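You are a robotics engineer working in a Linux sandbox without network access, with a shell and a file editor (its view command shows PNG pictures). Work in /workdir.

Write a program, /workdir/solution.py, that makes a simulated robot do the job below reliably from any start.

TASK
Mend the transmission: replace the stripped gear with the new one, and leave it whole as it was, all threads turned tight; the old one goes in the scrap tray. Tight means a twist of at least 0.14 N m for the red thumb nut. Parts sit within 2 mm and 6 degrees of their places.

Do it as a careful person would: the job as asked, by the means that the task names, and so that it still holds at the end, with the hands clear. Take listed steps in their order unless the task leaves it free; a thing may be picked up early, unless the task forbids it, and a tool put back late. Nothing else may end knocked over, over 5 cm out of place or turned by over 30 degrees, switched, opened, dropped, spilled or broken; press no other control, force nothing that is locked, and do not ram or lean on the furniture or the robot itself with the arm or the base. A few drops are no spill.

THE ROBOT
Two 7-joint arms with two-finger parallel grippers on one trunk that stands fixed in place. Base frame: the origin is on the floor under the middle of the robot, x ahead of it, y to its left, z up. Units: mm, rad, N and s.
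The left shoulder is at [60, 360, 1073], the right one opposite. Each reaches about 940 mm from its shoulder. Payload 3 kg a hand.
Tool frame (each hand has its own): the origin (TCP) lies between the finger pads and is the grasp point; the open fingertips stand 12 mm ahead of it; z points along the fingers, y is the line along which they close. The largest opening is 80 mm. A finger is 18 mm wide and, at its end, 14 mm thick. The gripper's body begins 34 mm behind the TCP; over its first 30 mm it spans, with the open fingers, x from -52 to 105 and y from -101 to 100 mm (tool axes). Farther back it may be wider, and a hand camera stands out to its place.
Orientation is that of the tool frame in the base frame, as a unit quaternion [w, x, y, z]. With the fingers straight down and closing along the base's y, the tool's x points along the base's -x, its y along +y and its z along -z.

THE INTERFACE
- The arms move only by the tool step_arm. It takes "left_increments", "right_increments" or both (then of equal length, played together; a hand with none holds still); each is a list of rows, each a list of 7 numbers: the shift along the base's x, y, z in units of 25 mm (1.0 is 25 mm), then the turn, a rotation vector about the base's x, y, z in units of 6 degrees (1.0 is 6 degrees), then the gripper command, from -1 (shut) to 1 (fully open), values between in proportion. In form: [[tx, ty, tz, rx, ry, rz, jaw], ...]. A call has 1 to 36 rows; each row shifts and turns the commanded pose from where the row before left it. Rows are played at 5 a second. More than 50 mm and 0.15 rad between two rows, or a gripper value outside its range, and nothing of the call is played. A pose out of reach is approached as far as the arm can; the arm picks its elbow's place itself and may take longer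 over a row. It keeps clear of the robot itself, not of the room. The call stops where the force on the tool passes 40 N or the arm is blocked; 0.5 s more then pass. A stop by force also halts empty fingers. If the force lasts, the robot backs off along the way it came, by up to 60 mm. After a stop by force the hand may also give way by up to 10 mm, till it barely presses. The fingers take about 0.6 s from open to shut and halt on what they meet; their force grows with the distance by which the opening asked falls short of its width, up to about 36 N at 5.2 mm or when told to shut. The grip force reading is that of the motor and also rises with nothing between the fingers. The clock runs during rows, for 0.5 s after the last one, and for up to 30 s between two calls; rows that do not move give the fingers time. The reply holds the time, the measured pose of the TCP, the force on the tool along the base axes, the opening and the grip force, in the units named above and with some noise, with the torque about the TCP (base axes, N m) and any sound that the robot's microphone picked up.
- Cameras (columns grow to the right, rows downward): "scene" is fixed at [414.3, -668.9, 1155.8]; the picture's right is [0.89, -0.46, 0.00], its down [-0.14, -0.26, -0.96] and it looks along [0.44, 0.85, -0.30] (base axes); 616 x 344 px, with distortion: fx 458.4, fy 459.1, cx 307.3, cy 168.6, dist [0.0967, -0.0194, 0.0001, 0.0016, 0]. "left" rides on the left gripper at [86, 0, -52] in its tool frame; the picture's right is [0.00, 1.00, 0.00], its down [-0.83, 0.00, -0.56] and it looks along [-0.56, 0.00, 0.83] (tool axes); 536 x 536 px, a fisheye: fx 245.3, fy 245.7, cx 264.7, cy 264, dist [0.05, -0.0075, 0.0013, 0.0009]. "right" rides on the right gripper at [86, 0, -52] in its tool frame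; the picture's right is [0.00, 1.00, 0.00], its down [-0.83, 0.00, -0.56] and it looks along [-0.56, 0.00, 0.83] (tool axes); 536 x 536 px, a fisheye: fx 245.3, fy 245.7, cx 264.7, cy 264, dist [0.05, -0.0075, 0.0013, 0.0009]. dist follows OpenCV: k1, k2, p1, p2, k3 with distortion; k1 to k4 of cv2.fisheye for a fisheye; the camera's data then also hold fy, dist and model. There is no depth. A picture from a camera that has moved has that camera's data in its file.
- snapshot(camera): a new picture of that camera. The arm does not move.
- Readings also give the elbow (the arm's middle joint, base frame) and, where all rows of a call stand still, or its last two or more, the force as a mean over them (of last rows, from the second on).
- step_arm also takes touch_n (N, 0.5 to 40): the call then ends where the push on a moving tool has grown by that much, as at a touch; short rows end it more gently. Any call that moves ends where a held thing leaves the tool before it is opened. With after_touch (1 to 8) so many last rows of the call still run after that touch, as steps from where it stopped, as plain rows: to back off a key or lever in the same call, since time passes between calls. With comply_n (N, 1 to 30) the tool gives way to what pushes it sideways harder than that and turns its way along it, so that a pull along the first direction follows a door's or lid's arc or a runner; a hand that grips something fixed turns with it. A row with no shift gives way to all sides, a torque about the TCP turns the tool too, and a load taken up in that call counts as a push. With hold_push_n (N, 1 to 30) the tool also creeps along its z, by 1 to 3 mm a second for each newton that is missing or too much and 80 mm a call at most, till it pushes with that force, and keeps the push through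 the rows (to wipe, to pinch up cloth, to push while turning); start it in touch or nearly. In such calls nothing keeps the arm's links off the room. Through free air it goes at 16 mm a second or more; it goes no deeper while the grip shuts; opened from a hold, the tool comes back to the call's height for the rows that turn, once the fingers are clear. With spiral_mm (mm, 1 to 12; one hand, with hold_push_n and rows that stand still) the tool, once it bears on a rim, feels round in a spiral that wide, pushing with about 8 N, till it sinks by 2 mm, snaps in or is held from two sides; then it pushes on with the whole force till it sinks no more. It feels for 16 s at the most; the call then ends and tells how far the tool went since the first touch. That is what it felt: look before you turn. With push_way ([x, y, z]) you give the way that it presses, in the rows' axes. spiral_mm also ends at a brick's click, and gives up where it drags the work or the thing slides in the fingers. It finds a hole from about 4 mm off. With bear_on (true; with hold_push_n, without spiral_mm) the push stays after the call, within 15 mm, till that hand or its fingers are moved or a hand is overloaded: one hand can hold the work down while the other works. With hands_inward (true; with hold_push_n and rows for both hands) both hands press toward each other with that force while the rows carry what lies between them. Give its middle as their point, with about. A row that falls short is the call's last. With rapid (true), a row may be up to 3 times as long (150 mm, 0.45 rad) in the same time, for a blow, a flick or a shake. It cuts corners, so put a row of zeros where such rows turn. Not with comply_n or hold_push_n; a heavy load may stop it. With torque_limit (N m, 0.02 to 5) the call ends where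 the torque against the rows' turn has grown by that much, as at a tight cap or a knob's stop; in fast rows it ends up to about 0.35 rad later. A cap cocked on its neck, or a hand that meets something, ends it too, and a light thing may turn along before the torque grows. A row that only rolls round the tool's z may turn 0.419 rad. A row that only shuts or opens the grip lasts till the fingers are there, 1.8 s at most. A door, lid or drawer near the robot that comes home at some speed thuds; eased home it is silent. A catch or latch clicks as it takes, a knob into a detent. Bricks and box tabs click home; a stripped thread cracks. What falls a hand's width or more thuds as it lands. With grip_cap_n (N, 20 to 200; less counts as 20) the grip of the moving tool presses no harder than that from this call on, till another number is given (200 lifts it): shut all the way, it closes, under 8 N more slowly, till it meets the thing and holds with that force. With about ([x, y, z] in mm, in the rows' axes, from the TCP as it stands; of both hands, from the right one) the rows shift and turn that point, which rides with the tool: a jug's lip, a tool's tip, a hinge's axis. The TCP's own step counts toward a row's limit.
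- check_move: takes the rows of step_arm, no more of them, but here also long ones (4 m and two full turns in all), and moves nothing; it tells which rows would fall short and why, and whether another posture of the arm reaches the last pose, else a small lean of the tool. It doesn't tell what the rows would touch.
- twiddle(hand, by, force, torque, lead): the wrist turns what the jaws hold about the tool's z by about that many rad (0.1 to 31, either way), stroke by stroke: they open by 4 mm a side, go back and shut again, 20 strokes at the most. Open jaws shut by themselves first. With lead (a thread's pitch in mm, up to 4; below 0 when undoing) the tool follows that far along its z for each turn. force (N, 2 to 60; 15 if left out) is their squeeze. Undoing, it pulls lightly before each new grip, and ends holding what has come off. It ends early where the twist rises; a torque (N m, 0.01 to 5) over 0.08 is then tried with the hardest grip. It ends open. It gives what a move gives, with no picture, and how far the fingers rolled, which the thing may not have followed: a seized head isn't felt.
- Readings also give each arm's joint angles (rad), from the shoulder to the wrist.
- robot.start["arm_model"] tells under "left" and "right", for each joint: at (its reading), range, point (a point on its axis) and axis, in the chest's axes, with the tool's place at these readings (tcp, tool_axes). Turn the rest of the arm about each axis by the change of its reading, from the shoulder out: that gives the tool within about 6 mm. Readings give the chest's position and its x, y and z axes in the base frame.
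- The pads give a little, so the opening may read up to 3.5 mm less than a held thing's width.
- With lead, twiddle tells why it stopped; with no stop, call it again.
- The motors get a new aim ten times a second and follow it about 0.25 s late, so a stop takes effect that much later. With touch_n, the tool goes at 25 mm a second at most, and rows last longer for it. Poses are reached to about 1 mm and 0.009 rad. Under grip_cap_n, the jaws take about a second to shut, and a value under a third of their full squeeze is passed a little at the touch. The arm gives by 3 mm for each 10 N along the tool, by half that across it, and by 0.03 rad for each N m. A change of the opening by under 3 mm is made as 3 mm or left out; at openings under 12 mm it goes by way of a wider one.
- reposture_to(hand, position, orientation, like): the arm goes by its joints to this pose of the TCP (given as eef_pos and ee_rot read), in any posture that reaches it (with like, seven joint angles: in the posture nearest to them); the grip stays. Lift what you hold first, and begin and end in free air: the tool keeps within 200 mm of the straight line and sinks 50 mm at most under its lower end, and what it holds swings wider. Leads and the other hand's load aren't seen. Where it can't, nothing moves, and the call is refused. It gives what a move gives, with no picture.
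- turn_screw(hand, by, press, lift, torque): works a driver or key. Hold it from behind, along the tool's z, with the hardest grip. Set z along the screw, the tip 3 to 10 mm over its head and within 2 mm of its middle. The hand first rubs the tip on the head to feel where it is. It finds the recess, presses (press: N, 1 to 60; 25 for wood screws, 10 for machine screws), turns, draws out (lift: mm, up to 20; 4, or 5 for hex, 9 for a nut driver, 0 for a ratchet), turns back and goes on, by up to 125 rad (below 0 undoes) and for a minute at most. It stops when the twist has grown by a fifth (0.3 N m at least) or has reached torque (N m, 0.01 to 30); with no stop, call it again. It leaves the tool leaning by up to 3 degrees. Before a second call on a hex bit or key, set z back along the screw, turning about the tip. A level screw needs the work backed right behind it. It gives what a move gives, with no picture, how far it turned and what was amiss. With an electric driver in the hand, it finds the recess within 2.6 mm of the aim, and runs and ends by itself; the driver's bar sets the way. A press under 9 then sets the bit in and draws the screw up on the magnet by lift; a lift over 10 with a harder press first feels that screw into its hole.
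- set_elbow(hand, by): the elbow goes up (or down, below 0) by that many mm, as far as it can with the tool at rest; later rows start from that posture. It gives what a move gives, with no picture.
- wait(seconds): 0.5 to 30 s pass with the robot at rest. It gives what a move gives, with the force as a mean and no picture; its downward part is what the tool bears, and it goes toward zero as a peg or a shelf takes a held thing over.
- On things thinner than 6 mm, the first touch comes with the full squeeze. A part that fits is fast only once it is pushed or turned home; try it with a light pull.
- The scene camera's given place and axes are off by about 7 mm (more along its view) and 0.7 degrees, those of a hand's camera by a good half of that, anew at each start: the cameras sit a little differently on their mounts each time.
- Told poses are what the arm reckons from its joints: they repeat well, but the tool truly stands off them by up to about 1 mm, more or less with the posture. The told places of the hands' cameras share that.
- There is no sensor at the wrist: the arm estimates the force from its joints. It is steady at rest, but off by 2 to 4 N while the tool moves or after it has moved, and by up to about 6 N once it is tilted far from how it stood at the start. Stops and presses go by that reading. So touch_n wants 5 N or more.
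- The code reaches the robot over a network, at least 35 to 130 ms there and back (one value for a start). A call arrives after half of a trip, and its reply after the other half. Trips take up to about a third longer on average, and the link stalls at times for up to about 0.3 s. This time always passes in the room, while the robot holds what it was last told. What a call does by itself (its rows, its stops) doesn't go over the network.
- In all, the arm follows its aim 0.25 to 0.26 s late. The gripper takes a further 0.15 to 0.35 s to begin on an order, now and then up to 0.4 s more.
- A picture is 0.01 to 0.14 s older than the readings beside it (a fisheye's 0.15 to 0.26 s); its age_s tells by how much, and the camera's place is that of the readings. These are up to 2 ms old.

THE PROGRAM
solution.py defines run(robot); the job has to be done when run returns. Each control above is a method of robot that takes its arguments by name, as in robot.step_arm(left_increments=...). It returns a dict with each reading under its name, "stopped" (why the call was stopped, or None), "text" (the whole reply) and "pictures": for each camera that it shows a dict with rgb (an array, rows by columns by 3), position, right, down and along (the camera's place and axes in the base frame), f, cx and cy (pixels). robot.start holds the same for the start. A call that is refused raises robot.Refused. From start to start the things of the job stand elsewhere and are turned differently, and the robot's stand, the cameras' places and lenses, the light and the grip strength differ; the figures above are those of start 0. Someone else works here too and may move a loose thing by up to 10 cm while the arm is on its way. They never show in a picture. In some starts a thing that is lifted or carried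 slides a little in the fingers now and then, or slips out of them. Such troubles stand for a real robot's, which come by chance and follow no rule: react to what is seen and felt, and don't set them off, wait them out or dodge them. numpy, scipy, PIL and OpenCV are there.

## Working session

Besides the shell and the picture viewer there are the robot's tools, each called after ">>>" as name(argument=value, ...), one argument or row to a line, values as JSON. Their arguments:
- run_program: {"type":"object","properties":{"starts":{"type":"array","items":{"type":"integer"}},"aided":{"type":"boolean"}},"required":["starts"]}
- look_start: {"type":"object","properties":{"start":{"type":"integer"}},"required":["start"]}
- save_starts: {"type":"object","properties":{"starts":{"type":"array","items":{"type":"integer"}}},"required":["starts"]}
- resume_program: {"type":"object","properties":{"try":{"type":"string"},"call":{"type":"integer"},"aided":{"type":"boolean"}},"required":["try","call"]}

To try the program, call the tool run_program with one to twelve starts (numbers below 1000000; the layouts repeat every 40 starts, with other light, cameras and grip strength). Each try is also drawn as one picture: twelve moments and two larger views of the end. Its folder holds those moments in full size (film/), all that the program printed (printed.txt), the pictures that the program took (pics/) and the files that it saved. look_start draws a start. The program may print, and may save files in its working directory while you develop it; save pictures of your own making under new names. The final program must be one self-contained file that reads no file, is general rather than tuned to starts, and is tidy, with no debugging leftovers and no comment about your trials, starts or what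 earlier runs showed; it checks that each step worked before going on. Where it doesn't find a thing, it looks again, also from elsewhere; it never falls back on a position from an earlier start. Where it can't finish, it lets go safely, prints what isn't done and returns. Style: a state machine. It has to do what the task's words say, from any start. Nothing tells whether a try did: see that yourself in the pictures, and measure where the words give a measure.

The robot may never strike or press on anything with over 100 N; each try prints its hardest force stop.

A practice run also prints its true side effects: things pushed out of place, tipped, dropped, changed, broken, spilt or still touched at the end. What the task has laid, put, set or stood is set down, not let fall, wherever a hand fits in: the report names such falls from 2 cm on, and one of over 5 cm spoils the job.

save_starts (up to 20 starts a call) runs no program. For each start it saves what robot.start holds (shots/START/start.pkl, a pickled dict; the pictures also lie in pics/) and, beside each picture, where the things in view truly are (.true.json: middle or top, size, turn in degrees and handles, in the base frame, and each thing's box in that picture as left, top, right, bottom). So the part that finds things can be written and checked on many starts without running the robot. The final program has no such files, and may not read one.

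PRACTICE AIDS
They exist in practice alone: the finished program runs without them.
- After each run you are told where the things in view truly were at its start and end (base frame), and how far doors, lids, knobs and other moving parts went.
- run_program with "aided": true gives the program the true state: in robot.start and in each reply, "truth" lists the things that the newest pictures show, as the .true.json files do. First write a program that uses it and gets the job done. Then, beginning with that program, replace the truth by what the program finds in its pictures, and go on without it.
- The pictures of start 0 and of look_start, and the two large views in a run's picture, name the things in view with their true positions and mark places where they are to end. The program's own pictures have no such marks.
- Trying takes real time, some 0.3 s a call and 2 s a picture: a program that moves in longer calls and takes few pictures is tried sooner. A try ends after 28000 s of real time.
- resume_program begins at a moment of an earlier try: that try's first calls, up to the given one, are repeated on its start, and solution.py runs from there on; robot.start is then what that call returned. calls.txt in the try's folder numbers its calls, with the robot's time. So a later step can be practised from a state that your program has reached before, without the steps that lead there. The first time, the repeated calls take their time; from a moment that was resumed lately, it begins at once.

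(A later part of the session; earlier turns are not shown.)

View /workdir/m_scene.png

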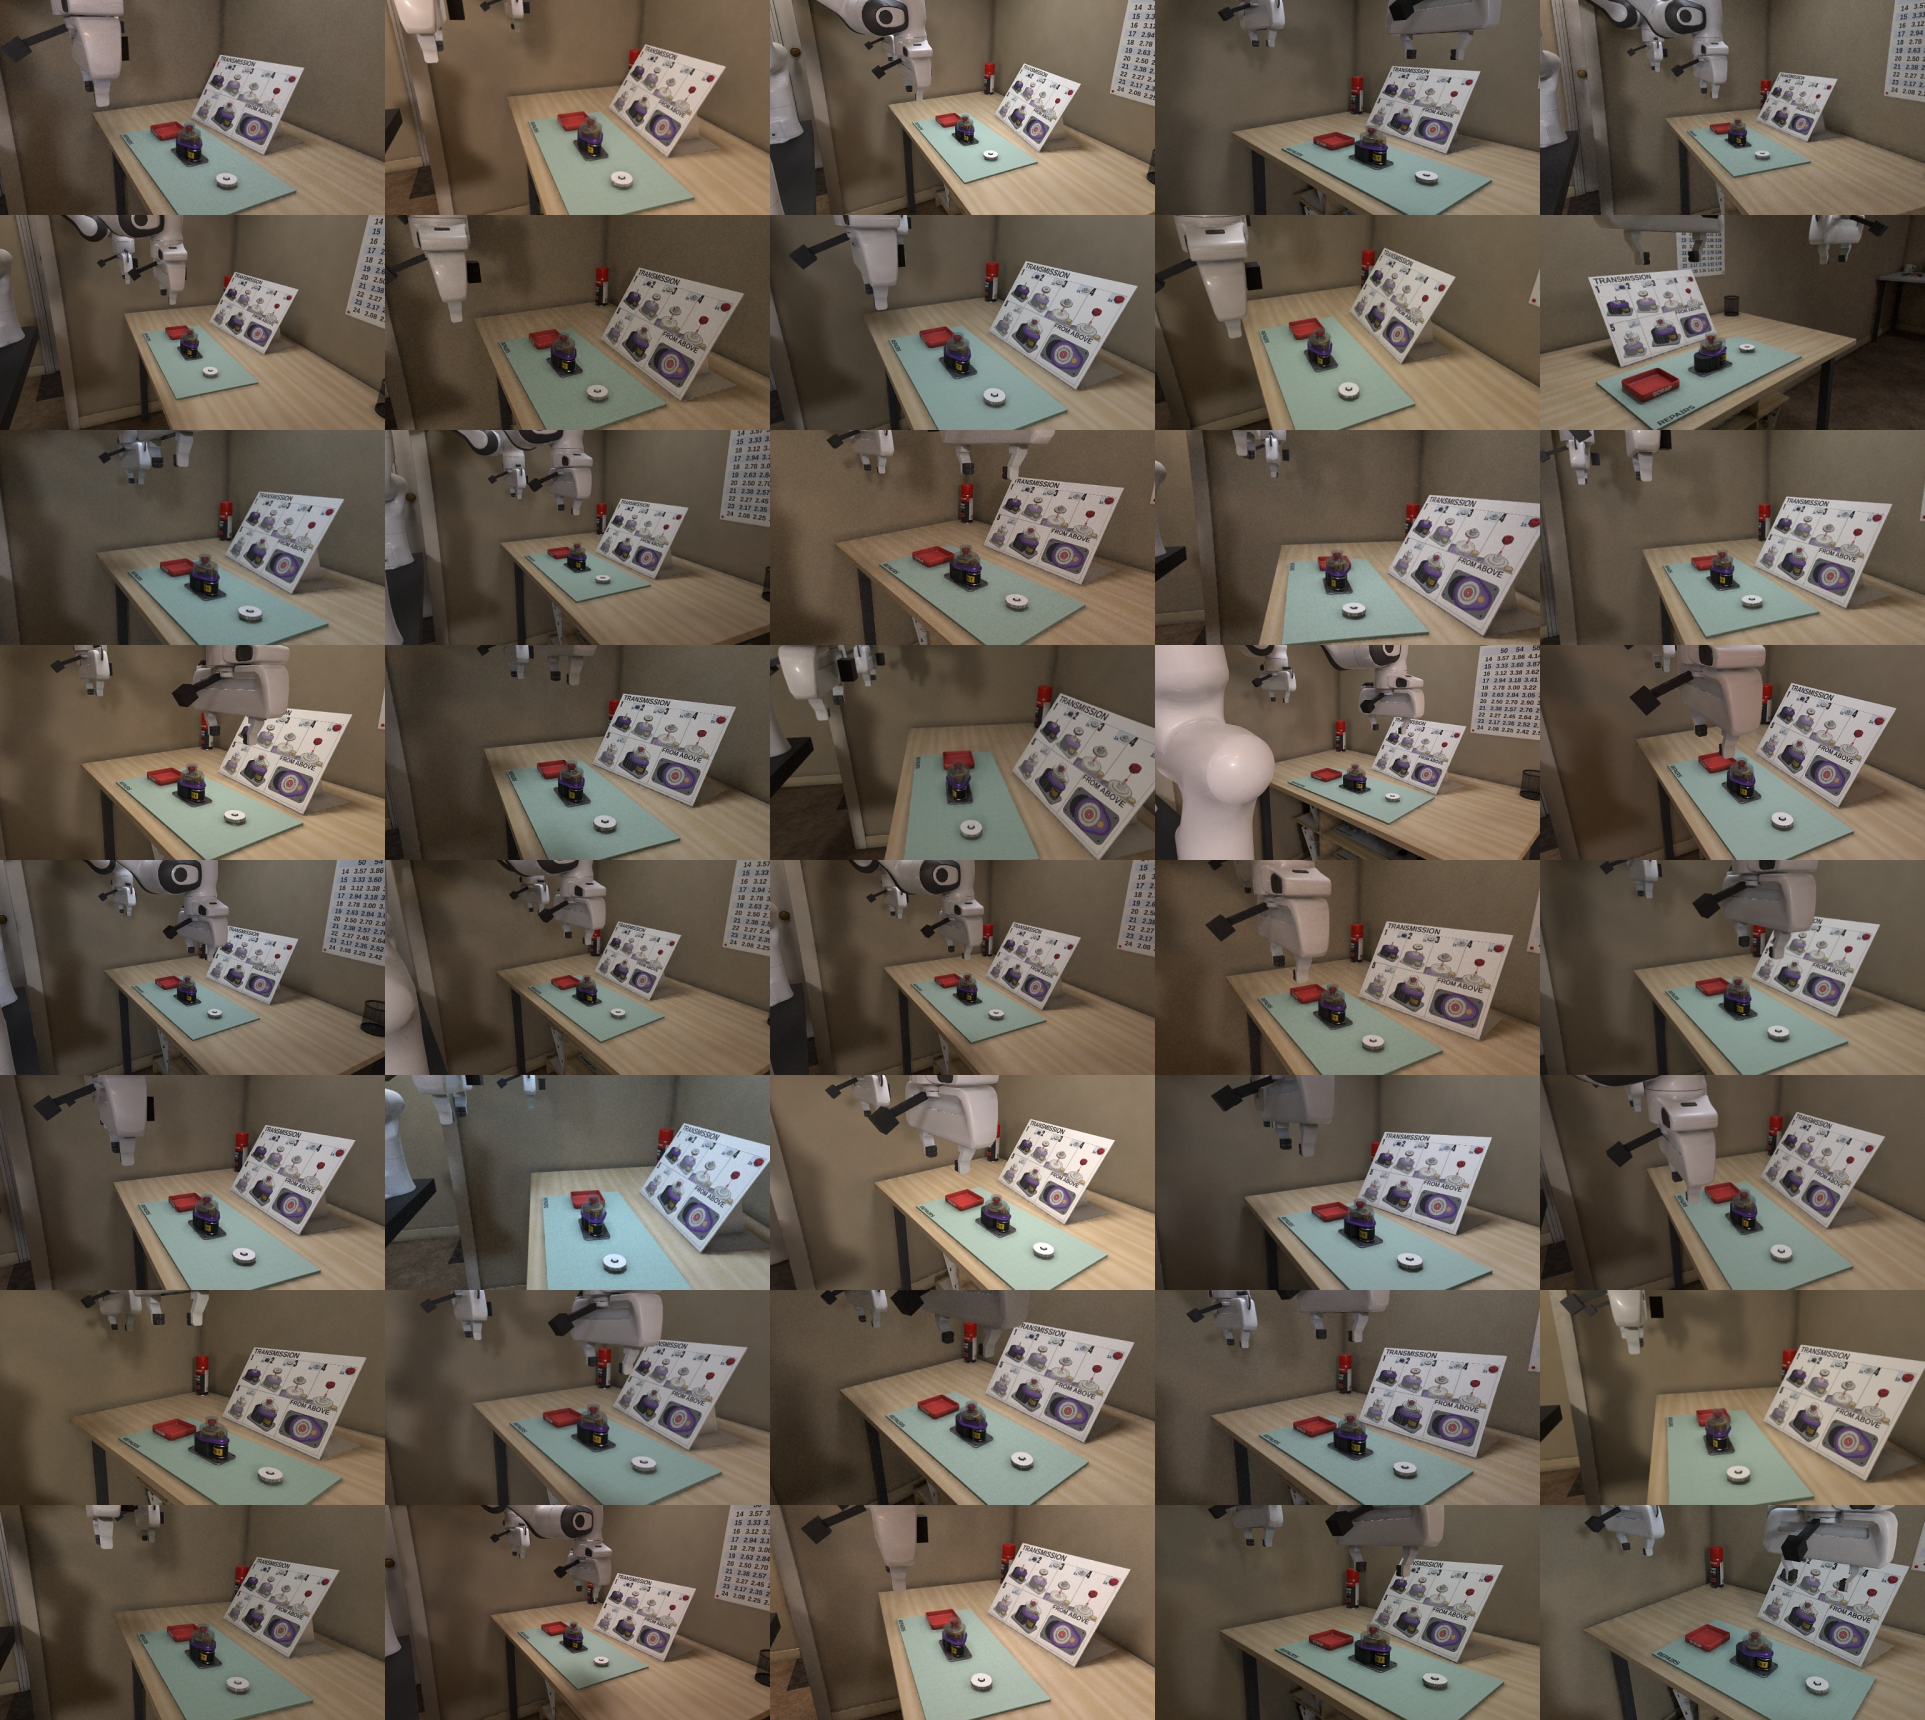

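```bash
mkdir -p /workdir/dev && cd /workdir && cat > dev/base.py <<'E'
import numpy as np, cv2, pickle
from scipy.spatial.transform import Rotation as Rot
DOWN = Rot.from_quat([0,1,0,0])
def q2r(q): return Rot.from_quat([q[1],q[2],q[3],q[0]])
def ori(yaw=0,pitch=0,roll=0):
    return Rot.from_euler('z',yaw,degrees=True)*Rot.from_euler('y',pitch,degrees=True)*Rot.from_euler('x',roll,degrees=True)*DOWN
class B:
    def __init__(s,robot,hand='right'):
        s.r=robot; s.last=robot.start; s.h=hand; s.jaw={'left':1,'right':1}; s.n=0
    def pos(s): return np.array(s.last[s.h+'_eef_pos'],float)
    def rot(s): return q2r(s.last[s.h+'_ee_rot'])
    def rep(s,tag=''):
        l=s.last;h=s.h
        print(tag,'t',l['time'],'p',l[h+'_eef_pos'],'rv',np.round((s.rot()*DOWN.inv()).as_rotvec(degrees=True),1),'F',l[h+'_ft_force'],'T',l[h+'_torque'],'w',l[h+'_gripper_width'],'g',l[h+'_grasp_force'],'stop',l['stopped'],'snd',l.get('sound'))
    def step(s,rows,**k):
        s.last=s.r.step_arm(**{s.h+'_increments':[list(map(float,r)) for r in rows]},**k); return s.last
    def move(s,p=None,R=None,jaw=None,v=30,w=0.12,hold=1,tag='',**k):
        if jaw is not None: s.jaw[s.h]=jaw
        d=np.zeros(3) if p is None else np.array(p,float)-s.pos()
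        rv=np.zeros(3) if R is None else (R*s.rot().inv()).as_rotvec()
        n=max(1,int(np.ceil(max(np.linalg.norm(d)/v,np.linalg.norm(rv)/w))))
        rows=[[*(d/n/25),*(np.degrees(rv)/n/6),s.jaw[s.h]]]*n+[[0]*6+[s.jaw[s.h]]]*hold
        for i in range(0,len(rows),36):
            s.step(rows[i:i+36],**k)
            if s.last['stopped']: break
        s.rep(tag or 'move'); return s.last
    def width(s,w,rows=1,**k):
        s.jaw[s.h]=w/40-1
        s.step([[0]*6+[s.jaw[s.h]]]*rows,**k); s.rep('width %g'%w)
    def snap(s,name,cam=None):
        r=s.r.snapshot(camera=cam or s.h)
        p=r['pictures'][cam or s.h]
        cv2.imwrite(name+'.png',p['rgb'][:,:,::-1])
        pickle.dump({'pic':p,'state':{k:v for k,v in s.last.items() if k!='pictures'},'truth':r.get('truth')},open(name+'.pkl','wb'))
        return p
    def truth(s,r=None):
        t=(r or s.last).get('truth')
        if isinstance(t,dict): t=t.get('things',t)
        return {x['name']:x for x in t}
E
cat > dev/e1.py <<'E'
def run(robot):
    b=B(robot)
    print(robot.start.keys()); print(robot.start['truth'])
    N=np.array([785,50,841.])
    b.move([N[0]-60,N[1],1000],ori())
    print(b.last.keys()); print(b.last['text']); print(b.last['pictures'].keys())
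    b.snap('a0')
    b.move([N[0],N[1],920],ori()); b.snap('a1')
    b.move([N[0],N[1],880],ori()); b.snap('a2')
    b.move([N[0]+70,N[1],900],ori()); b.snap('a3')
    b.move([N[0]+40,N[1],1000],ori(0,-25)); b.snap('a4')
    b.move([N[0]+90,N[1]-60,960],ori(0,-25)); b.snap('a5')
    b.move([N[0]+90,N[1]+60,960],ori(0,-25)); b.snap('a6')
    b.move([N[0]-20,N[1],900],ori(0,-20)); b.snap('a7')
    b.move([N[0]-20,N[1],880],ori(0,-35)); b.snap('a8')
    b.move([N[0],N[1]-100,900],ori(0,0))
    b.move([N[0]+15,N[1]-180,800],ori(0,0)); b.snap('a9')
    b.move([N[0]+15,N[1]-180,900],ori(0,0))
    b.move([N[0],N[1],885],ori(70,0)); b.snap('a10')
E
cat dev/base.py dev/e1.py > solution.py
```

```text
(no output)
```

>>> run_program(
  starts=[0],
  aided=true,
)

```text
start 0: the program ran to its end; ended at 21 s after 24 calls; force stops 0; side effects: none; picture: runs/004_start0/film.png
truly, at the start (base frame, mm): new gear middle [800.0, -130.0, 759.0], turned -90.0 degrees; pressure plate middle [785.0, 50.0, 828.0], turned -90.0 degrees; red thumb nut middle [785.0, 50.0, 841.0], turned -90.0 degrees; clear gear hood middle [785.0, 40.0, 828.0], turned -90.0 degrees; stripped gear middle [785.0, 50.0, 818.0], turned -90.0 degrees; spur scrap top [800.0, 245.0, 752.0], turned -90.0 degrees; scrap tray middle [800.0, 245.0, 760.0], turned -90.0 degrees; transmission middle [785.0, 52.0, 797.0], turned -90.0 degrees; repair board middle [790.0, 50.0, 753.0], turned -90.0 degrees
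truly, at the end (base frame, mm): new gear middle [800.0, -130.0, 759.0], turned -90.0 degrees; pressure plate middle [785.0, 50.0, 828.0], turned -90.0 degrees; red thumb nut middle [785.0, 50.0, 841.0], turned -90.0 degrees; clear gear hood middle [785.0, 40.0, 828.0], turned -90.0 degrees; stripped gear middle [785.0, 50.0, 818.0], turned -90.0 degrees; spur scrap top [800.0, 245.0, 752.0], turned -90.0 degrees; transmission middle [785.0, 52.0, 797.0], turned -90.0 degrees; repair board middle [790.0, 50.0, 753.0], turned -90.0 degrees; scrap tray middle [800.0, 245.0, 760.0], turned -90.0 degrees; transmission leaflet middle [1076.0, 176.0, 873.0], turned -85.0 degrees
, 'right_grasp_force', 'right_joint angles', 'right_elbow', "right joints allow a turn about the tool's z of", 'chest position', 'chest axes', 'truth', 'pictures'])
time: 3.2
left_eef_pos: [615.7, 288.9, 1063.9]
left_ee_rot: [0.0, 0.0, 1.0, 0.0]
left_ft_force: [-0.4, 0.2, 0.3]
left_torque: [-0.11, -0.11, -0.1]
left_gripper_width: 80.0
left_grasp_force: 0.0
left_joint angles: [0.066, 0.044, 0.061, 2.033, -0.003, 1.065, 0.129]
left_elbow: [155.9, 348.9, 1384.9]
right_eef_pos: [724.7, 50.6, 999.2]
right_ee_rot: [0.0, 0.0, 1.0, 0.0]
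right_ft_force: [-1.4, 0.3, 0.2]
right_torque: [0.05, -0.1, -0.02]
right_gripper_width: 80.0
right_grasp_force: 0.0
right_joint angles: [0.456, 0.923, 0.201, 0.852, -0.162, 1.381, 0.609]
right_elbow: [322.8, -213.0, 1198.9]
right joints allow a turn about the tool's z of: [1.571, -4.363]
chest position: [0.1, -0.1, 1073.1]
chest axes: [[1.0, 0.0001, 0.0], [-0.0001, 1.0, 0.0], [0.0, 0.0, 1.0]]
dict_keys([])
move t 4.3 p [746.7, 49.5, 970.3] rv [0. 0. 0.] F [-1.1, 1.1, -0.2] T [-0.06, -0.19, 0.05] w 80.0 g 0.1 stop None snd None
move t 5.2 p [749.5, 49.0, 959.6] rv [ 0.1 -0.1  0.1] F [-0.5, 1.5, -0.6] T [-0.17, -0.08, -0.13] w 80.0 g 0.0 stop None snd None
move t 6.0 p [749.3, 48.3, 957.9] rv [ 0.  -0.1  0. ] F [-1.2, -0.4, 0.1] T [0.01, -0.14, -0.09] w 80.0 g 0.1 stop None snd None
move t 7.7 p [825.1, 49.9, 1000.1] rv [  0.  -24.7  -0.2] F [0.1, 0.5, -0.9] T [0.07, 0.06, -0.12] w 80.0 g 0.0 stop None snd None
move t 9.0 p [856.8, 8.1, 972.5] rv [ -0.1 -25.2   0.1] F [0.7, 0.9, -1.6] T [-0.09, 0.03, -0.17] w 80.0 g 0.0 stop None snd None
move t 9.9 p [855.7, 10.5, 972.4] rv [ -0.1 -25.3   0.1] F [0.7, 1.2, -1.2] T [-0.07, 0.01, -0.16] w 80.0 g 0.1 stop None snd None
move t 11.8 p [765.7, 49.1, 900.2] rv [  0.2 -20.   -0.2] F [0.5, -0.4, -0.2] T [0.08, 0.07, -0.02] w 80.0 g 0.0 stop None snd None
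move t 13.3 p [764.9, 50.2, 879.9] rv [  0.1 -34.9   0.2] F [1.3, 0.3, -0.1] T [0.04, 0.05, -0.19] w 80.0 g 0.1 stop None snd None
move t 15.5 p [785.2, -50.1, 900.7] rv [0.  0.1 0. ] F [-0.2, 1.3, -0.3] T [-0.07, 0.05, -0.1] w 80.0 g 0.0 stop None snd None
move t 17.3 p [801.0, -129.9, 799.7] rv [0.  0.1 0. ] F [-1.1, 0.4, 0.6] T [-0.1, -0.18, -0.05] w 80.0 g 0.1 stop None snd None
move t 19.0 p [799.8, -130.1, 900.1] rv [ 0.  -0.2  0. ] F [-0.5, 0.6, 0.1] T [-0.07, -0.06, -0.04] w 80.0 g 0.0 stop None snd None
move t 21.1 p [789.2, -14.4, 889.3] rv [ 0.  -0.1 45. ] F [-0.7, 0.3, -0.4] T [-0.05, -0.1, -0.05] w 80.0 g 0.0 stop None snd None
```

```bash
cd /workdir/runs/004_start0; ls . pics film; head -c 2500 printed.txt; python3 - <<'E'
import cv2,numpy as np
ims=[cv2.imread(f'a{i}.png') for i in (0,2,4,5,7,8)]
cv2.imwrite('/workdir/m.png',np.vstack([np.hstack(ims[:3]),np.hstack(ims[3:])]))
E
```

```text
.:
a0.pkl
a0.png
a1.pkl
a1.png
a10.pkl
a10.png
a2.pkl
a2.png
a3.pkl
a3.png
a4.pkl
a4.png
a5.pkl
a5.png
a6.pkl
a6.png
a7.pkl
a7.png
a8.pkl
a8.png
a9.pkl
a9.png
calls.txt
film
film.png
pics
printed.txt
solution.py

film:
00_0s.png
01_0s.png
02_5s.png
03_5s.png
04_5s.png
05_12s.png
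06_12s.png
07_17s.png
08_17s.png
09_17s.png
10_21s.png
11_21s.png

pics:
000_left.json
000_left.png
000_right.json
000_right.png
000_scene.json
000_scene.png
002_right.json
002_right.png
004_right.json
004_right.png
007_right.json
007_right.png
009_right.json
009_right.png
011_right.json
011_right.png
013_right.json
013_right.png
015_right.json
015_right.png
018_right.json
018_right.png
020_right.json
020_right.png
024_right.json
024_right.png
027_right.json
027_right.png
dict_keys(['stopped', 'text', 'time', 'left_eef_pos', 'left_ee_rot', 'left_ft_force', 'left_torque', 'left_gripper_width', 'left_grasp_force', 'left_joint angles', 'left_elbow', 'right_eef_pos', 'right_ee_rot', 'right_ft_force', 'right_torque', 'right_gripper_width', 'right_grasp_force', 'right_joint angles', 'right_elbow', 'chest position', 'chest axes', 'truth', 'pictures', 'arm_model'])
[{'name': 'new gear', 'centre': [800.0, -130.0, 759.0], 'size': [54.0, 54.0, 8.0], 'yaw': -90.0, 'tilt': 0, 'foot_top_z': [755.0, 763.0]}, {'name': 'pressure plate', 'centre': [785.0, 50.0, 828.0], 'size': [38.0, 38.0, 12.0], 'yaw': -90.0, 'tilt': 0, 'foot_top_z': [822.0, 834.0]}, {'name': 'red thumb nut', 'centre': [785.0, 50.0, 841.0], 'size': [22.0, 22.0, 14.0], 'yaw': -90.0, 'tilt': 0, 'foot_top_z': [834.0, 848.0]}, {'name': 'clear gear hood', 'centre': [785.0, 40.0, 828.0], 'size': [87.0, 67.0, 52.0], 'yaw': -90.0, 'tilt': 0, 'foot_top_z': [802.0, 855.0]}, {'name': 'stripped gear', 'centre': [785.0, 50.0, 818.0], 'size': [54.0, 54.0, 8.0], 'yaw': -90.0, 'tilt': 0, 'foot_top_z': [814.0, 822.0]}, {'name': 'spur scrap', 'top': [800.0, 245.0, 752.0], 'size': [104.0, 104.0], 'yaw': -90.0}, {'name': 'scrap tray', 'centre': [800.0, 245.0, 760.0], 'size': [110.0, 110.0, 24.0], 'yaw': -90.0, 'tilt': 0, 'foot_top_z': [748.0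, 772.0]}, {'name': 'transmission', 'centre': [785.0, 52.0, 797.0], 'size': [128.0, 76.0, 98.0], 'yaw': -90.0, 'tilt': 0, 'foot_top_z': [748.0, 846.0]}, {'name': 'repair board', 'centre': [790.0, 50.0, 753.0], 'size': [560.0, 300.0, 27.0], 'yaw': -90.0, 'tilt': 0, 'foot_top_z': [740.0, 767.0]}]
move t 3.2 p [724.7, 50.6, 999.2] rv [0. 0. 0.] F [-1.4, 0.3, 0.2] T [0.05, -0.1, -0.02] w 80.0 g 0.0 stop None snd None
dict_keys(['stopped', 'text', 'time', 'left_eef_pos', 'left_ee_rot', 'left_ft_force', 'left_torque', 'left_gripper_width', 'left_grasp_force', 'left_joint angles', 'left_elbow', 'right_eef_pos', 'right_ee_rot', 'right_ft_force', 'right_torque', 'right_gripper_width', 'right_grasp_force', 'right_joint angles', 'right_elbow', "right joints allow a turn about the tool's z of", 'chest position', 'chest axes', 'truth', 'pictures'])
time: 3.2
left_eef_pos: [615.7, 288.9, 1063.9]
left_ee_rot: [0.0, 0.0, 1.0, 0.0]
left_ft_force: [-0.4, 0.2, 0.3]
left_torque: [-0.11, -0.11, -0.1]
left_gripper_width: 80.0
left_grasp_force: 0.0
left_joint angles: [0.066, 0.044, 0.061, 2.033, -0.003, 1.065, 0.129]
left_elbow: [155.9, 348.9, 1384.9]
right_eef_pos: [724.7, 50.6,
```

View /workdir/m.png

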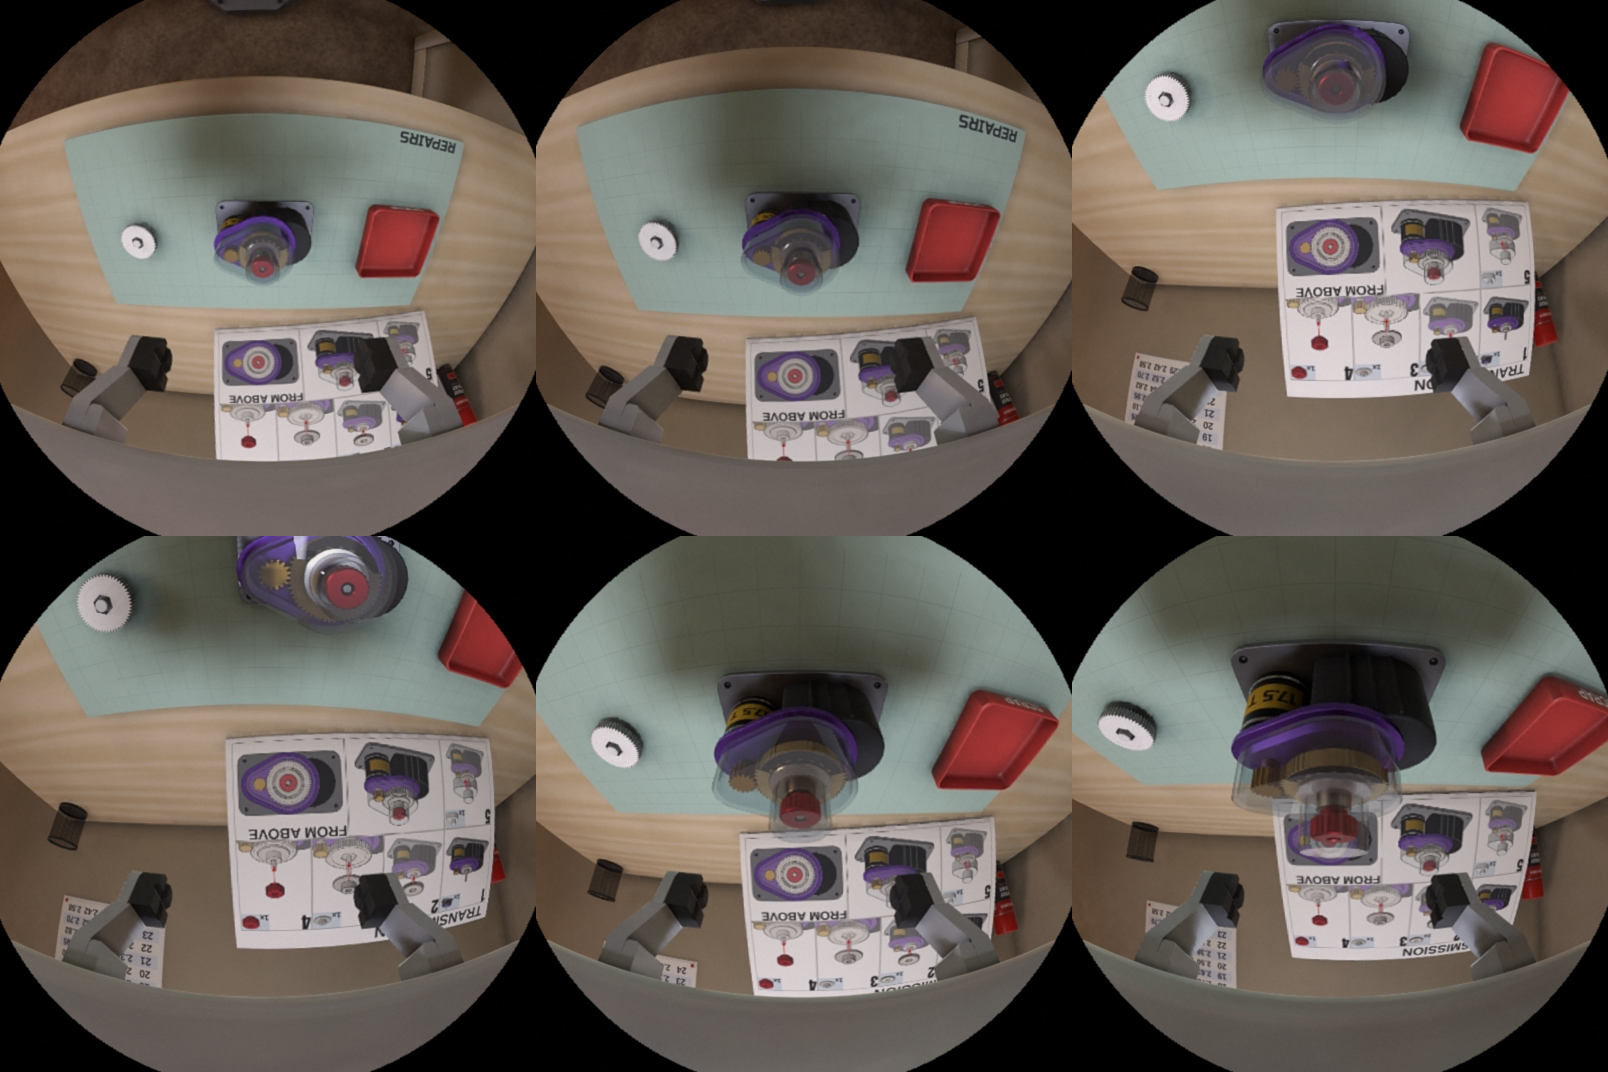

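```bash
cd /workdir/runs/004_start0; python3 - <<'E'
import cv2,numpy as np
a=cv2.imread('a5.png')[190:420,215:505][::-1,::-1]
cv2.imwrite('/workdir/m.png',cv2.resize(a,None,fx=5,fy=5,interpolation=cv2.INTER_CUBIC))
a=cv2.imread('a8.png')[90:350,140:400][::-1,::-1]
b=cv2.imread('a7.png')[90:350,150:410][::-1,::-1]
m=np.hstack([a,b]); m=(255*(m/255.)**0.7).astype(np.uint8)
cv2.imwrite('/workdir/m2.png',cv2.resize(m,None,fx=3.5,fy=3.5,interpolation=cv2.INTER_CUBIC))
E
```

```text
(no output)
```

View /workdir/m.png

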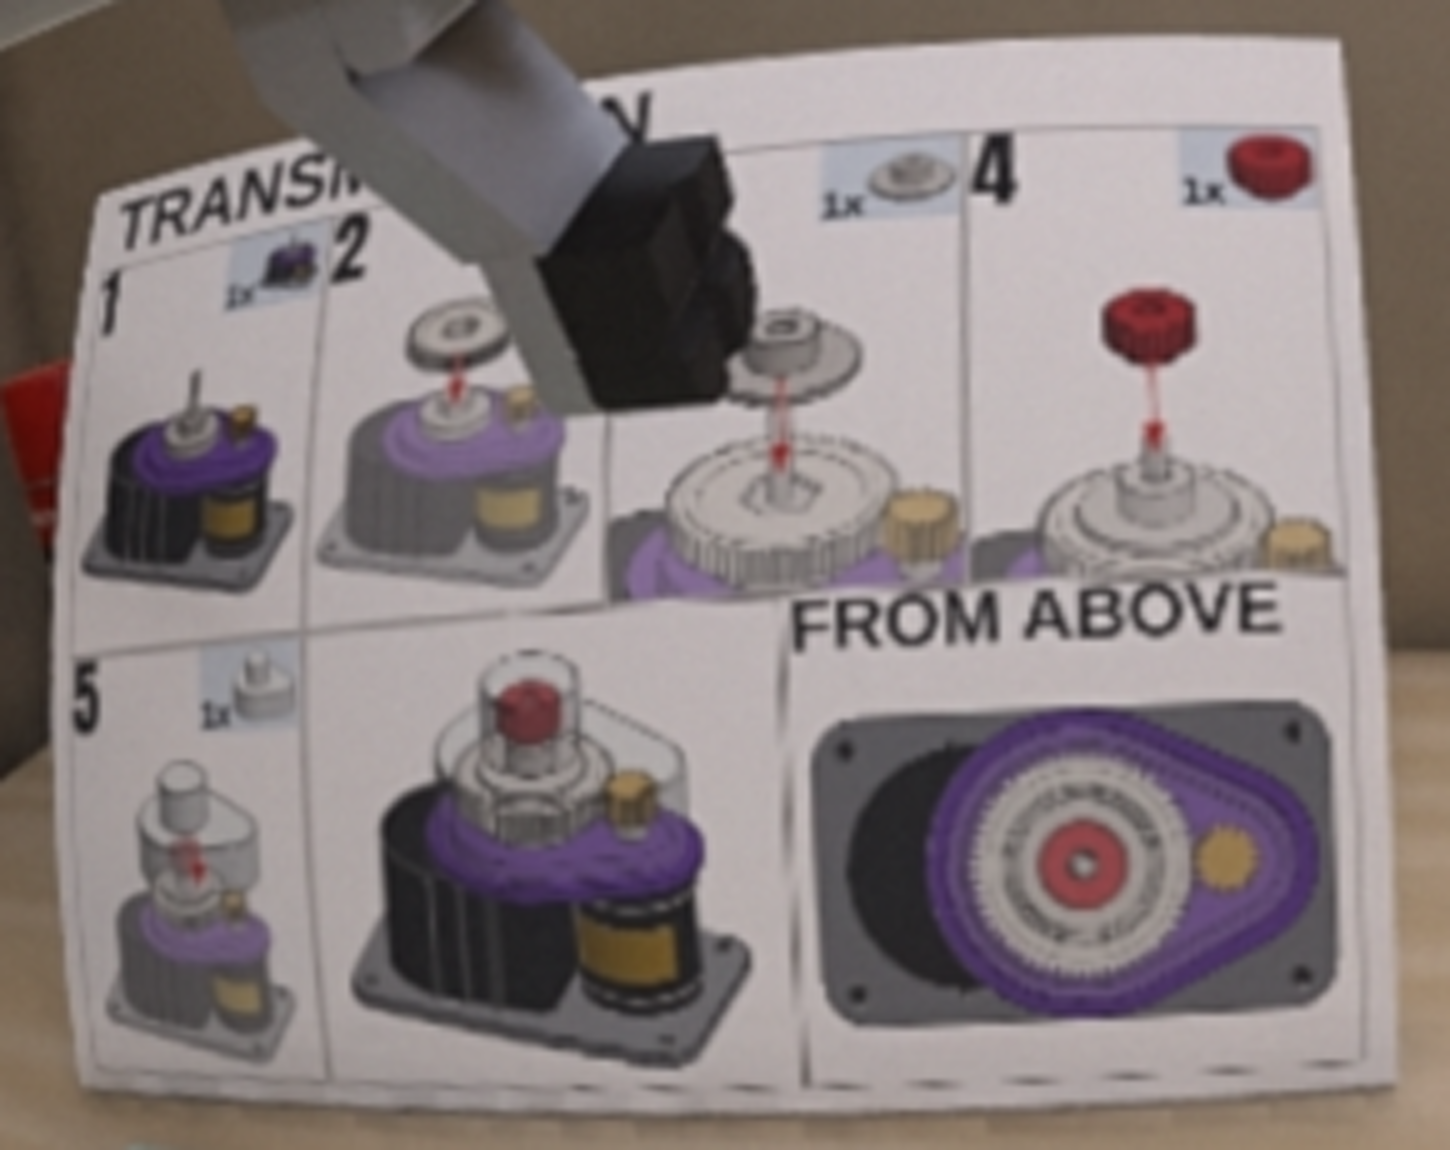

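View /workdir/m2.png

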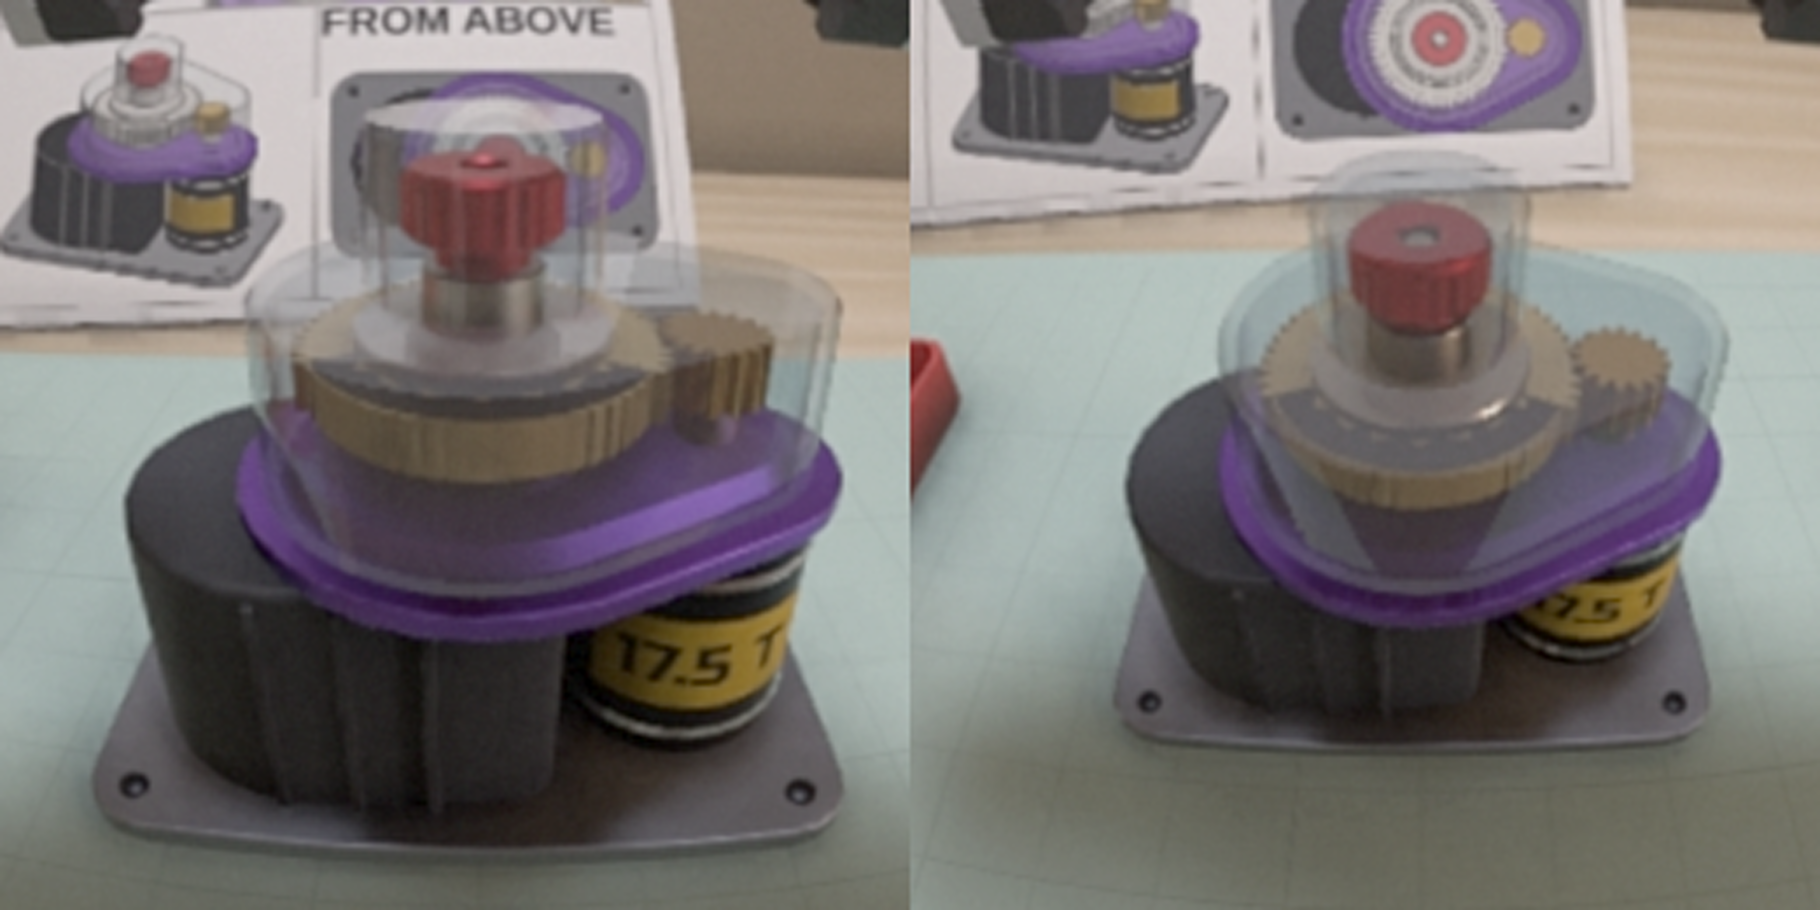

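```bash
cd /workdir; python3 - <<'E'
import pickle
for s in range(0,40,5):
    d=pickle.load(open(f'/workdir/shots/{s}/start.pkl','rb'))
    for c in ('left','right','scene'):
        p=d['pictures'][c]; print(s,c,p['f'],p['fy'],p['cx'],p['cy'],p['dist'], (p['position']-d[c+'_eef_pos']).round(1) if c!='scene' else '', p['along'])
E
cat > dev/e2.py <<'E'
def tr(b,*names):
    r=b.r.snapshot(camera=b.h)
    T=b.truth(r)
    for n in names: print('   TRUE',n,{k:v for k,v in T.get(n,{}).items() if k not in('name','box')})
def run(robot):
    b=B(robot)
    N=np.array([735,-50,841.])
    b.move([N[0],N[1],900],ori()); b.move([N[0],N[1],900],ori(),jaw=0.4); b.snap('b0')
    b.move([N[0],N[1],847],ori(),v=10); b.move([N[0],N[1],847],ori()); b.snap('b1')
    b.width(0,rows=6,grip_cap_n=20); print(b.last['text'])
    b.snap('b2')
    for i in range(6):
        b.move(b.pos()+[0,0,1.5],v=1,hold=2)
    tr(b,'clear gear hood','transmission')
    b.move([N[0],N[1],920],v=10); b.snap('b3')
    b.move([N[0]-60,N[1]-110,920]); 
    b.move([N[0]-60,N[1]-110,800]); 
    b.move([N[0]-60,N[1]-110,785],v=1,touch_n=6); print(b.last['text'])
    b.width(60,rows=3); b.snap('b4')
    b.move([N[0]-60,N[1]-110,900]); tr(b,'clear gear hood','transmission')
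    b.move([N[0],N[1],900],jaw=0.2); b.snap('b5')
    b.move([N[0],N[1],846],ori(),v=10); b.move([N[0],N[1],846],ori());b.snap('b6')
    b.last=robot.twiddle(hand='right',by=-6.28,force=30,lead=-1.0); print(b.last['text']); b.snap('b7');  tr(b,'red thumb nut','transmission')
E
cat dev/base.py dev/e2.py > solution.py
```

```text
0 left 245.3 245.7 264.7 264.0 [ 0.05   -0.0075  0.0013  0.0009] [-87.2   0.2  52.2] [ 0.5615  0.0012 -0.8275]
0 right 245.3 245.7 264.7 264.0 [ 0.05   -0.0075  0.0013  0.0009] [-85.5  -0.3  52.2] [ 0.5617  0.0017 -0.8273]
0 scene 458.4 459.1 307.3 168.6 [ 0.0967 -0.0194  0.0001  0.0016  0.    ]  [ 0.4423  0.8465 -0.2963]
5 left 245.3 245.7 264.7 264.0 [ 0.05   -0.0075  0.0013  0.0009] [-86.4  -0.3  52.1] [ 0.5627 -0.0013 -0.8267]
5 right 245.3 245.7 264.7 264.0 [ 0.05   -0.0075  0.0013  0.0009] [-86.5   0.7  52.4] [ 0.5623 -0.0012 -0.827 ]
5 scene 458.4 459.1 307.3 168.6 [ 0.0967 -0.0194  0.0001  0.0016  0.    ]  [ 0.3202  0.8803 -0.3502]
10 left 245.3 245.7 264.7 264.0 [ 0.05   -0.0075  0.0013  0.0009] [-86.8   0.3  52.3] [ 0.5597  0.0011 -0.8287]
10 right 245.3 245.7 264.7 264.0 [ 0.05   -0.0075  0.0013  0.0009] [-85.9   0.1  52. ] [ 0.5627  0.0019 -0.8266]
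10 scene 458.4 459.1 307.3 168.6 [ 0.0967 -0.0194  0.0001  0.0016  0.    ]  [ 0.4573  0.8645 -0.2088]
15 left 245.3 245.7 264.7 264.0 [ 0.05   -0.0075  0.0013  0.0009] [-84.5   0.6  49.4] [ 0.5622 -0.0019 -0.827 ]
15 right 245.3 245.7 264.7 264.0 [ 0.05   -0.0075  0.0013  0.0009] [-86.5  -0.3  52. ] [ 5.629e-01 -6.000e-04 -8.265e-01]
15 scene 458.4 459.1 307.3 168.6 [ 0.0967 -0.0194  0.0001  0.0016  0.    ]  [ 0.5298  0.8181 -0.2238]
20 left 245.3 245.7 264.7 264.0 [ 0.05   -0.0075  0.0013  0.0009] [-86.6   0.2  52.1] [ 0.5615  0.001  -0.8275]
20 right 245.3 245.7 264.7 264.0 [ 0.05   -0.0075  0.0013  0.0009] [-85.8   0.3  52.5] [ 5.620e-01  6.000e-04 -8.272e-01]
20 scene 458.4 459.1 307.3 168.6 [ 0.0967 -0.0194  0.0001  0.0016  0.    ]  [ 0.4945  0.8181 -0.2936]
25 left 245.3 245.7 264.7 264.0 [ 0.05   -0.0075  0.0013  0.0009] [-86.3  -0.5  52.3] [ 5.627e-01 -1.000e-04 -8.267e-01]
25 right 245.3 245.7 264.7 264.0 [ 0.05   -0.0075  0.0013  0.0009] [-86.8   0.2  52.4] [ 5.608e-01  1.000e-04 -8.280e-01]
25 scene 458.4 459.1 307.3 168.6 [ 0.0967 -0.0194  0.0001  0.0016  0.    ]  [ 0.382   0.8748 -0.298 ]
30 left 245.3 245.7 264.7 264.0 [ 0.05   -0.0075  0.0013  0.0009] [-86.9   0.   52.2] [ 0.5607 -0.001  -0.8281]
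30 right 245.3 245.7 264.7 264.0 [ 0.05   -0.0075  0.0013  0.0009] [-85.8   0.2  52.4] [ 0.5596 -0.0014 -0.8288]
30 scene 458.4 459.1 307.3 168.6 [ 0.0967 -0.0194  0.0001  0.0016  0.    ]  [ 0.6278  0.7362 -0.2529]
35 left 245.3 245.7 264.7 264.0 [ 0.05   -0.0075  0.0013  0.0009] [-86.5   0.3  52.2] [ 5.618e-01  3.000e-04 -8.273e-01]
35 right 245.3 245.7 264.7 264.0 [ 0.05   -0.0075  0.0013  0.0009] [-86.4  -0.5  52.3] [ 5.622e-01 -6.000e-04 -8.270e-01]
35 scene 458.4 459.1 307.3 168.6 [ 0.0967 -0.0194  0.0001  0.0016  0.    ]  [ 0.3592  0.8893 -0.283 ]
```

>>> run_program(
  starts=[2],
  aided=true,
)

```text
start 2: the program ran to its end; ended at 63 s after 32 calls; force stops 0; side effects: none; picture: runs/005_start2/film.png
truly, at the start (base frame, mm): new gear middle [750.0, -230.0, 759.0], turned -90.0 degrees; pressure plate middle [735.0, -50.0, 828.0], turned -90.0 degrees; red thumb nut middle [735.0, -50.0, 841.0], turned -90.0 degrees; clear gear hood middle [735.0, -60.0, 828.0], turned -90.0 degrees; stripped gear middle [735.0, -50.0, 818.0], turned -90.0 degrees; spur scrap top [750.0, 145.0, 752.0], turned -90.0 degrees; scrap tray middle [750.0, 145.0, 760.0], turned -90.0 degrees; transmission middle [735.0, -48.0, 797.0], turned -90.0 degrees
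truly, at the end (base frame, mm): new gear middle [750.0, -230.0, 759.0], turned -90.0 degrees; pressure plate middle [735.0, -50.0, 828.0], turned -90.0 degrees; red thumb nut middle [735.0, -49.0, 842.0], turned -91.0 degrees; clear gear hood middle [675.0, -169.0, 774.0], turned -90.0 degrees; stripped gear middle [735.0, -50.0, 818.0], turned -90.0 degrees; spur scrap top [750.0, 145.0, 752.0], turned -90.0 degrees; transmission middle [735.0, -47.0, 797.0], turned -90.0 degrees; repair board middle [740.0, -50.0, 753.0], turned -90.0 degrees; scrap tray middle [750.0, 145.0, 760.0], turned -90.0 degrees; transmission leaflet middle [1072.0, -77.0, 873.0], turned -99.0 degrees
 -0.03]
right_gripper_width: 34.0
right_grasp_force: 20.7
right_joint angles: [0.19, 0.703, 0.131, 1.812, -0.143, 0.637, 0.403]
right_elbow: [320.0, -299.0, 1261.0]
right joints allow a turn about the tool's z of: [2.269, -4.538]
chest position: [-0.0, -0.2, 1072.9]
chest axes: [[1.0, 0.0, 0.0], [0.0, 1.0, 0.0], [0.0, 0.0, 1.0]]
stopped in row 11 (right hand): the force on the tool changed by as much as was asked; the commanded pose now lies on the row's line, as far along as the tool got
width 60 t 30.1 p [675.1, -159.5, 793.2] rv [0.  0.1 0.1] F [0.0, -0.1, 0.7] T [0.04, -0.16, -0.02] w 60.1 g 0.1 stop None snd None
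move t 31.8 p [674.5, -159.5, 899.9] rv [0.  0.  0.1] F [-1.0, -0.4, 0.5] T [0.3, -0.13, 0.04] w 60.1 g 0.0 stop None snd None
   TRUE clear gear hood {'centre': [675.0, -169.0, 774.0], 'size': [87.0, 67.0, 52.0], 'yaw': -90.0, 'tilt': 0, 'foot_top_z': [748.0, 800.0]}
   TRUE transmission {'centre': [735.0, -47.0, 797.0], 'size': [128.0, 76.0, 98.0], 'yaw': -90.0, 'tilt': 0, 'foot_top_z': [748.0, 846.0]}
move t 34.1 p [735.4, -49.9, 899.3] rv [0.1 0.1 0. ] F [1.3, -0.5, 2.6] T [0.05, -0.08, 0.19] w 47.9 g 0.1 stop None snd None
move t 36.3 p [734.5, -49.8, 846.8] rv [-0.2 -0.3 -0.1] F [0.5, 0.0, 2.0] T [-0.1, -0.1, 0.0] w 47.9 g 0.0 stop None snd None
move t 37.3 p [735.1, -50.4, 845.5] rv [0.  0.2 0. ] F [0.6, 0.4, 2.2] T [-0.2, 0.0, -0.11] w 47.9 g 0.0 stop None snd None
time: 62.6
left_eef_pos: [515.9, 214.2, 1058.3]
left_ee_rot: [0.0, 0.0, 1.0, 0.0]
left_ft_force: [-1.4, -0.5, -1.4]
left_mean force: [-1.31, -0.53, -1.4]
left_torque: [0.1, -0.07, -0.01]
left_gripper_width: 79.9
left_grasp_force: 0.0
left_joint angles: [0.199, -0.192, 0.106, 2.321, 0.024, 1.011, 0.291]
left_elbow: [78.1, 346.9, 1398.9]
right_eef_pos: [736.1, -49.8, 847.9]
right_ee_rot: [0.0, 1.0, -0.002, -0.001]
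right_ft_force: [0.9, 0.0, 1.3]
right_mean force: [0.93, -0.03, 1.28]
right_torque: [0.07, -0.21, -0.11]
right_gripper_width: 34.3
right_grasp_force: 0.1
right_joint angles: [0.021, 0.986, 0.597, 1.288, -0.574, 1.04, -2.44]
right_elbow: [360.1, -306.9, 1190.9]
chest position: [-0.0, -0.2, 1072.9]
chest axes: [[1.0, 0.0, 0.0], [0.0, 1.0, 0.0], [0.0, 0.0, 1.0]]
fingers rolled: -6.283
strokes: 3
   TRUE red thumb nut {'centre': [735.0, -49.0, 842.0], 'size': [22.0, 22.0, 14.0], 'yaw': -91.0, 'tilt': 0, 'foot_top_z': [835.0, 849.0]}
   TRUE transmission {'centre': [735.0, -47.0, 797.0], 'size': [128.0, 76.0, 98.0], 'yaw': -90.0, 'tilt': 0, 'foot_top_z': [748.0, 846.0]}
```

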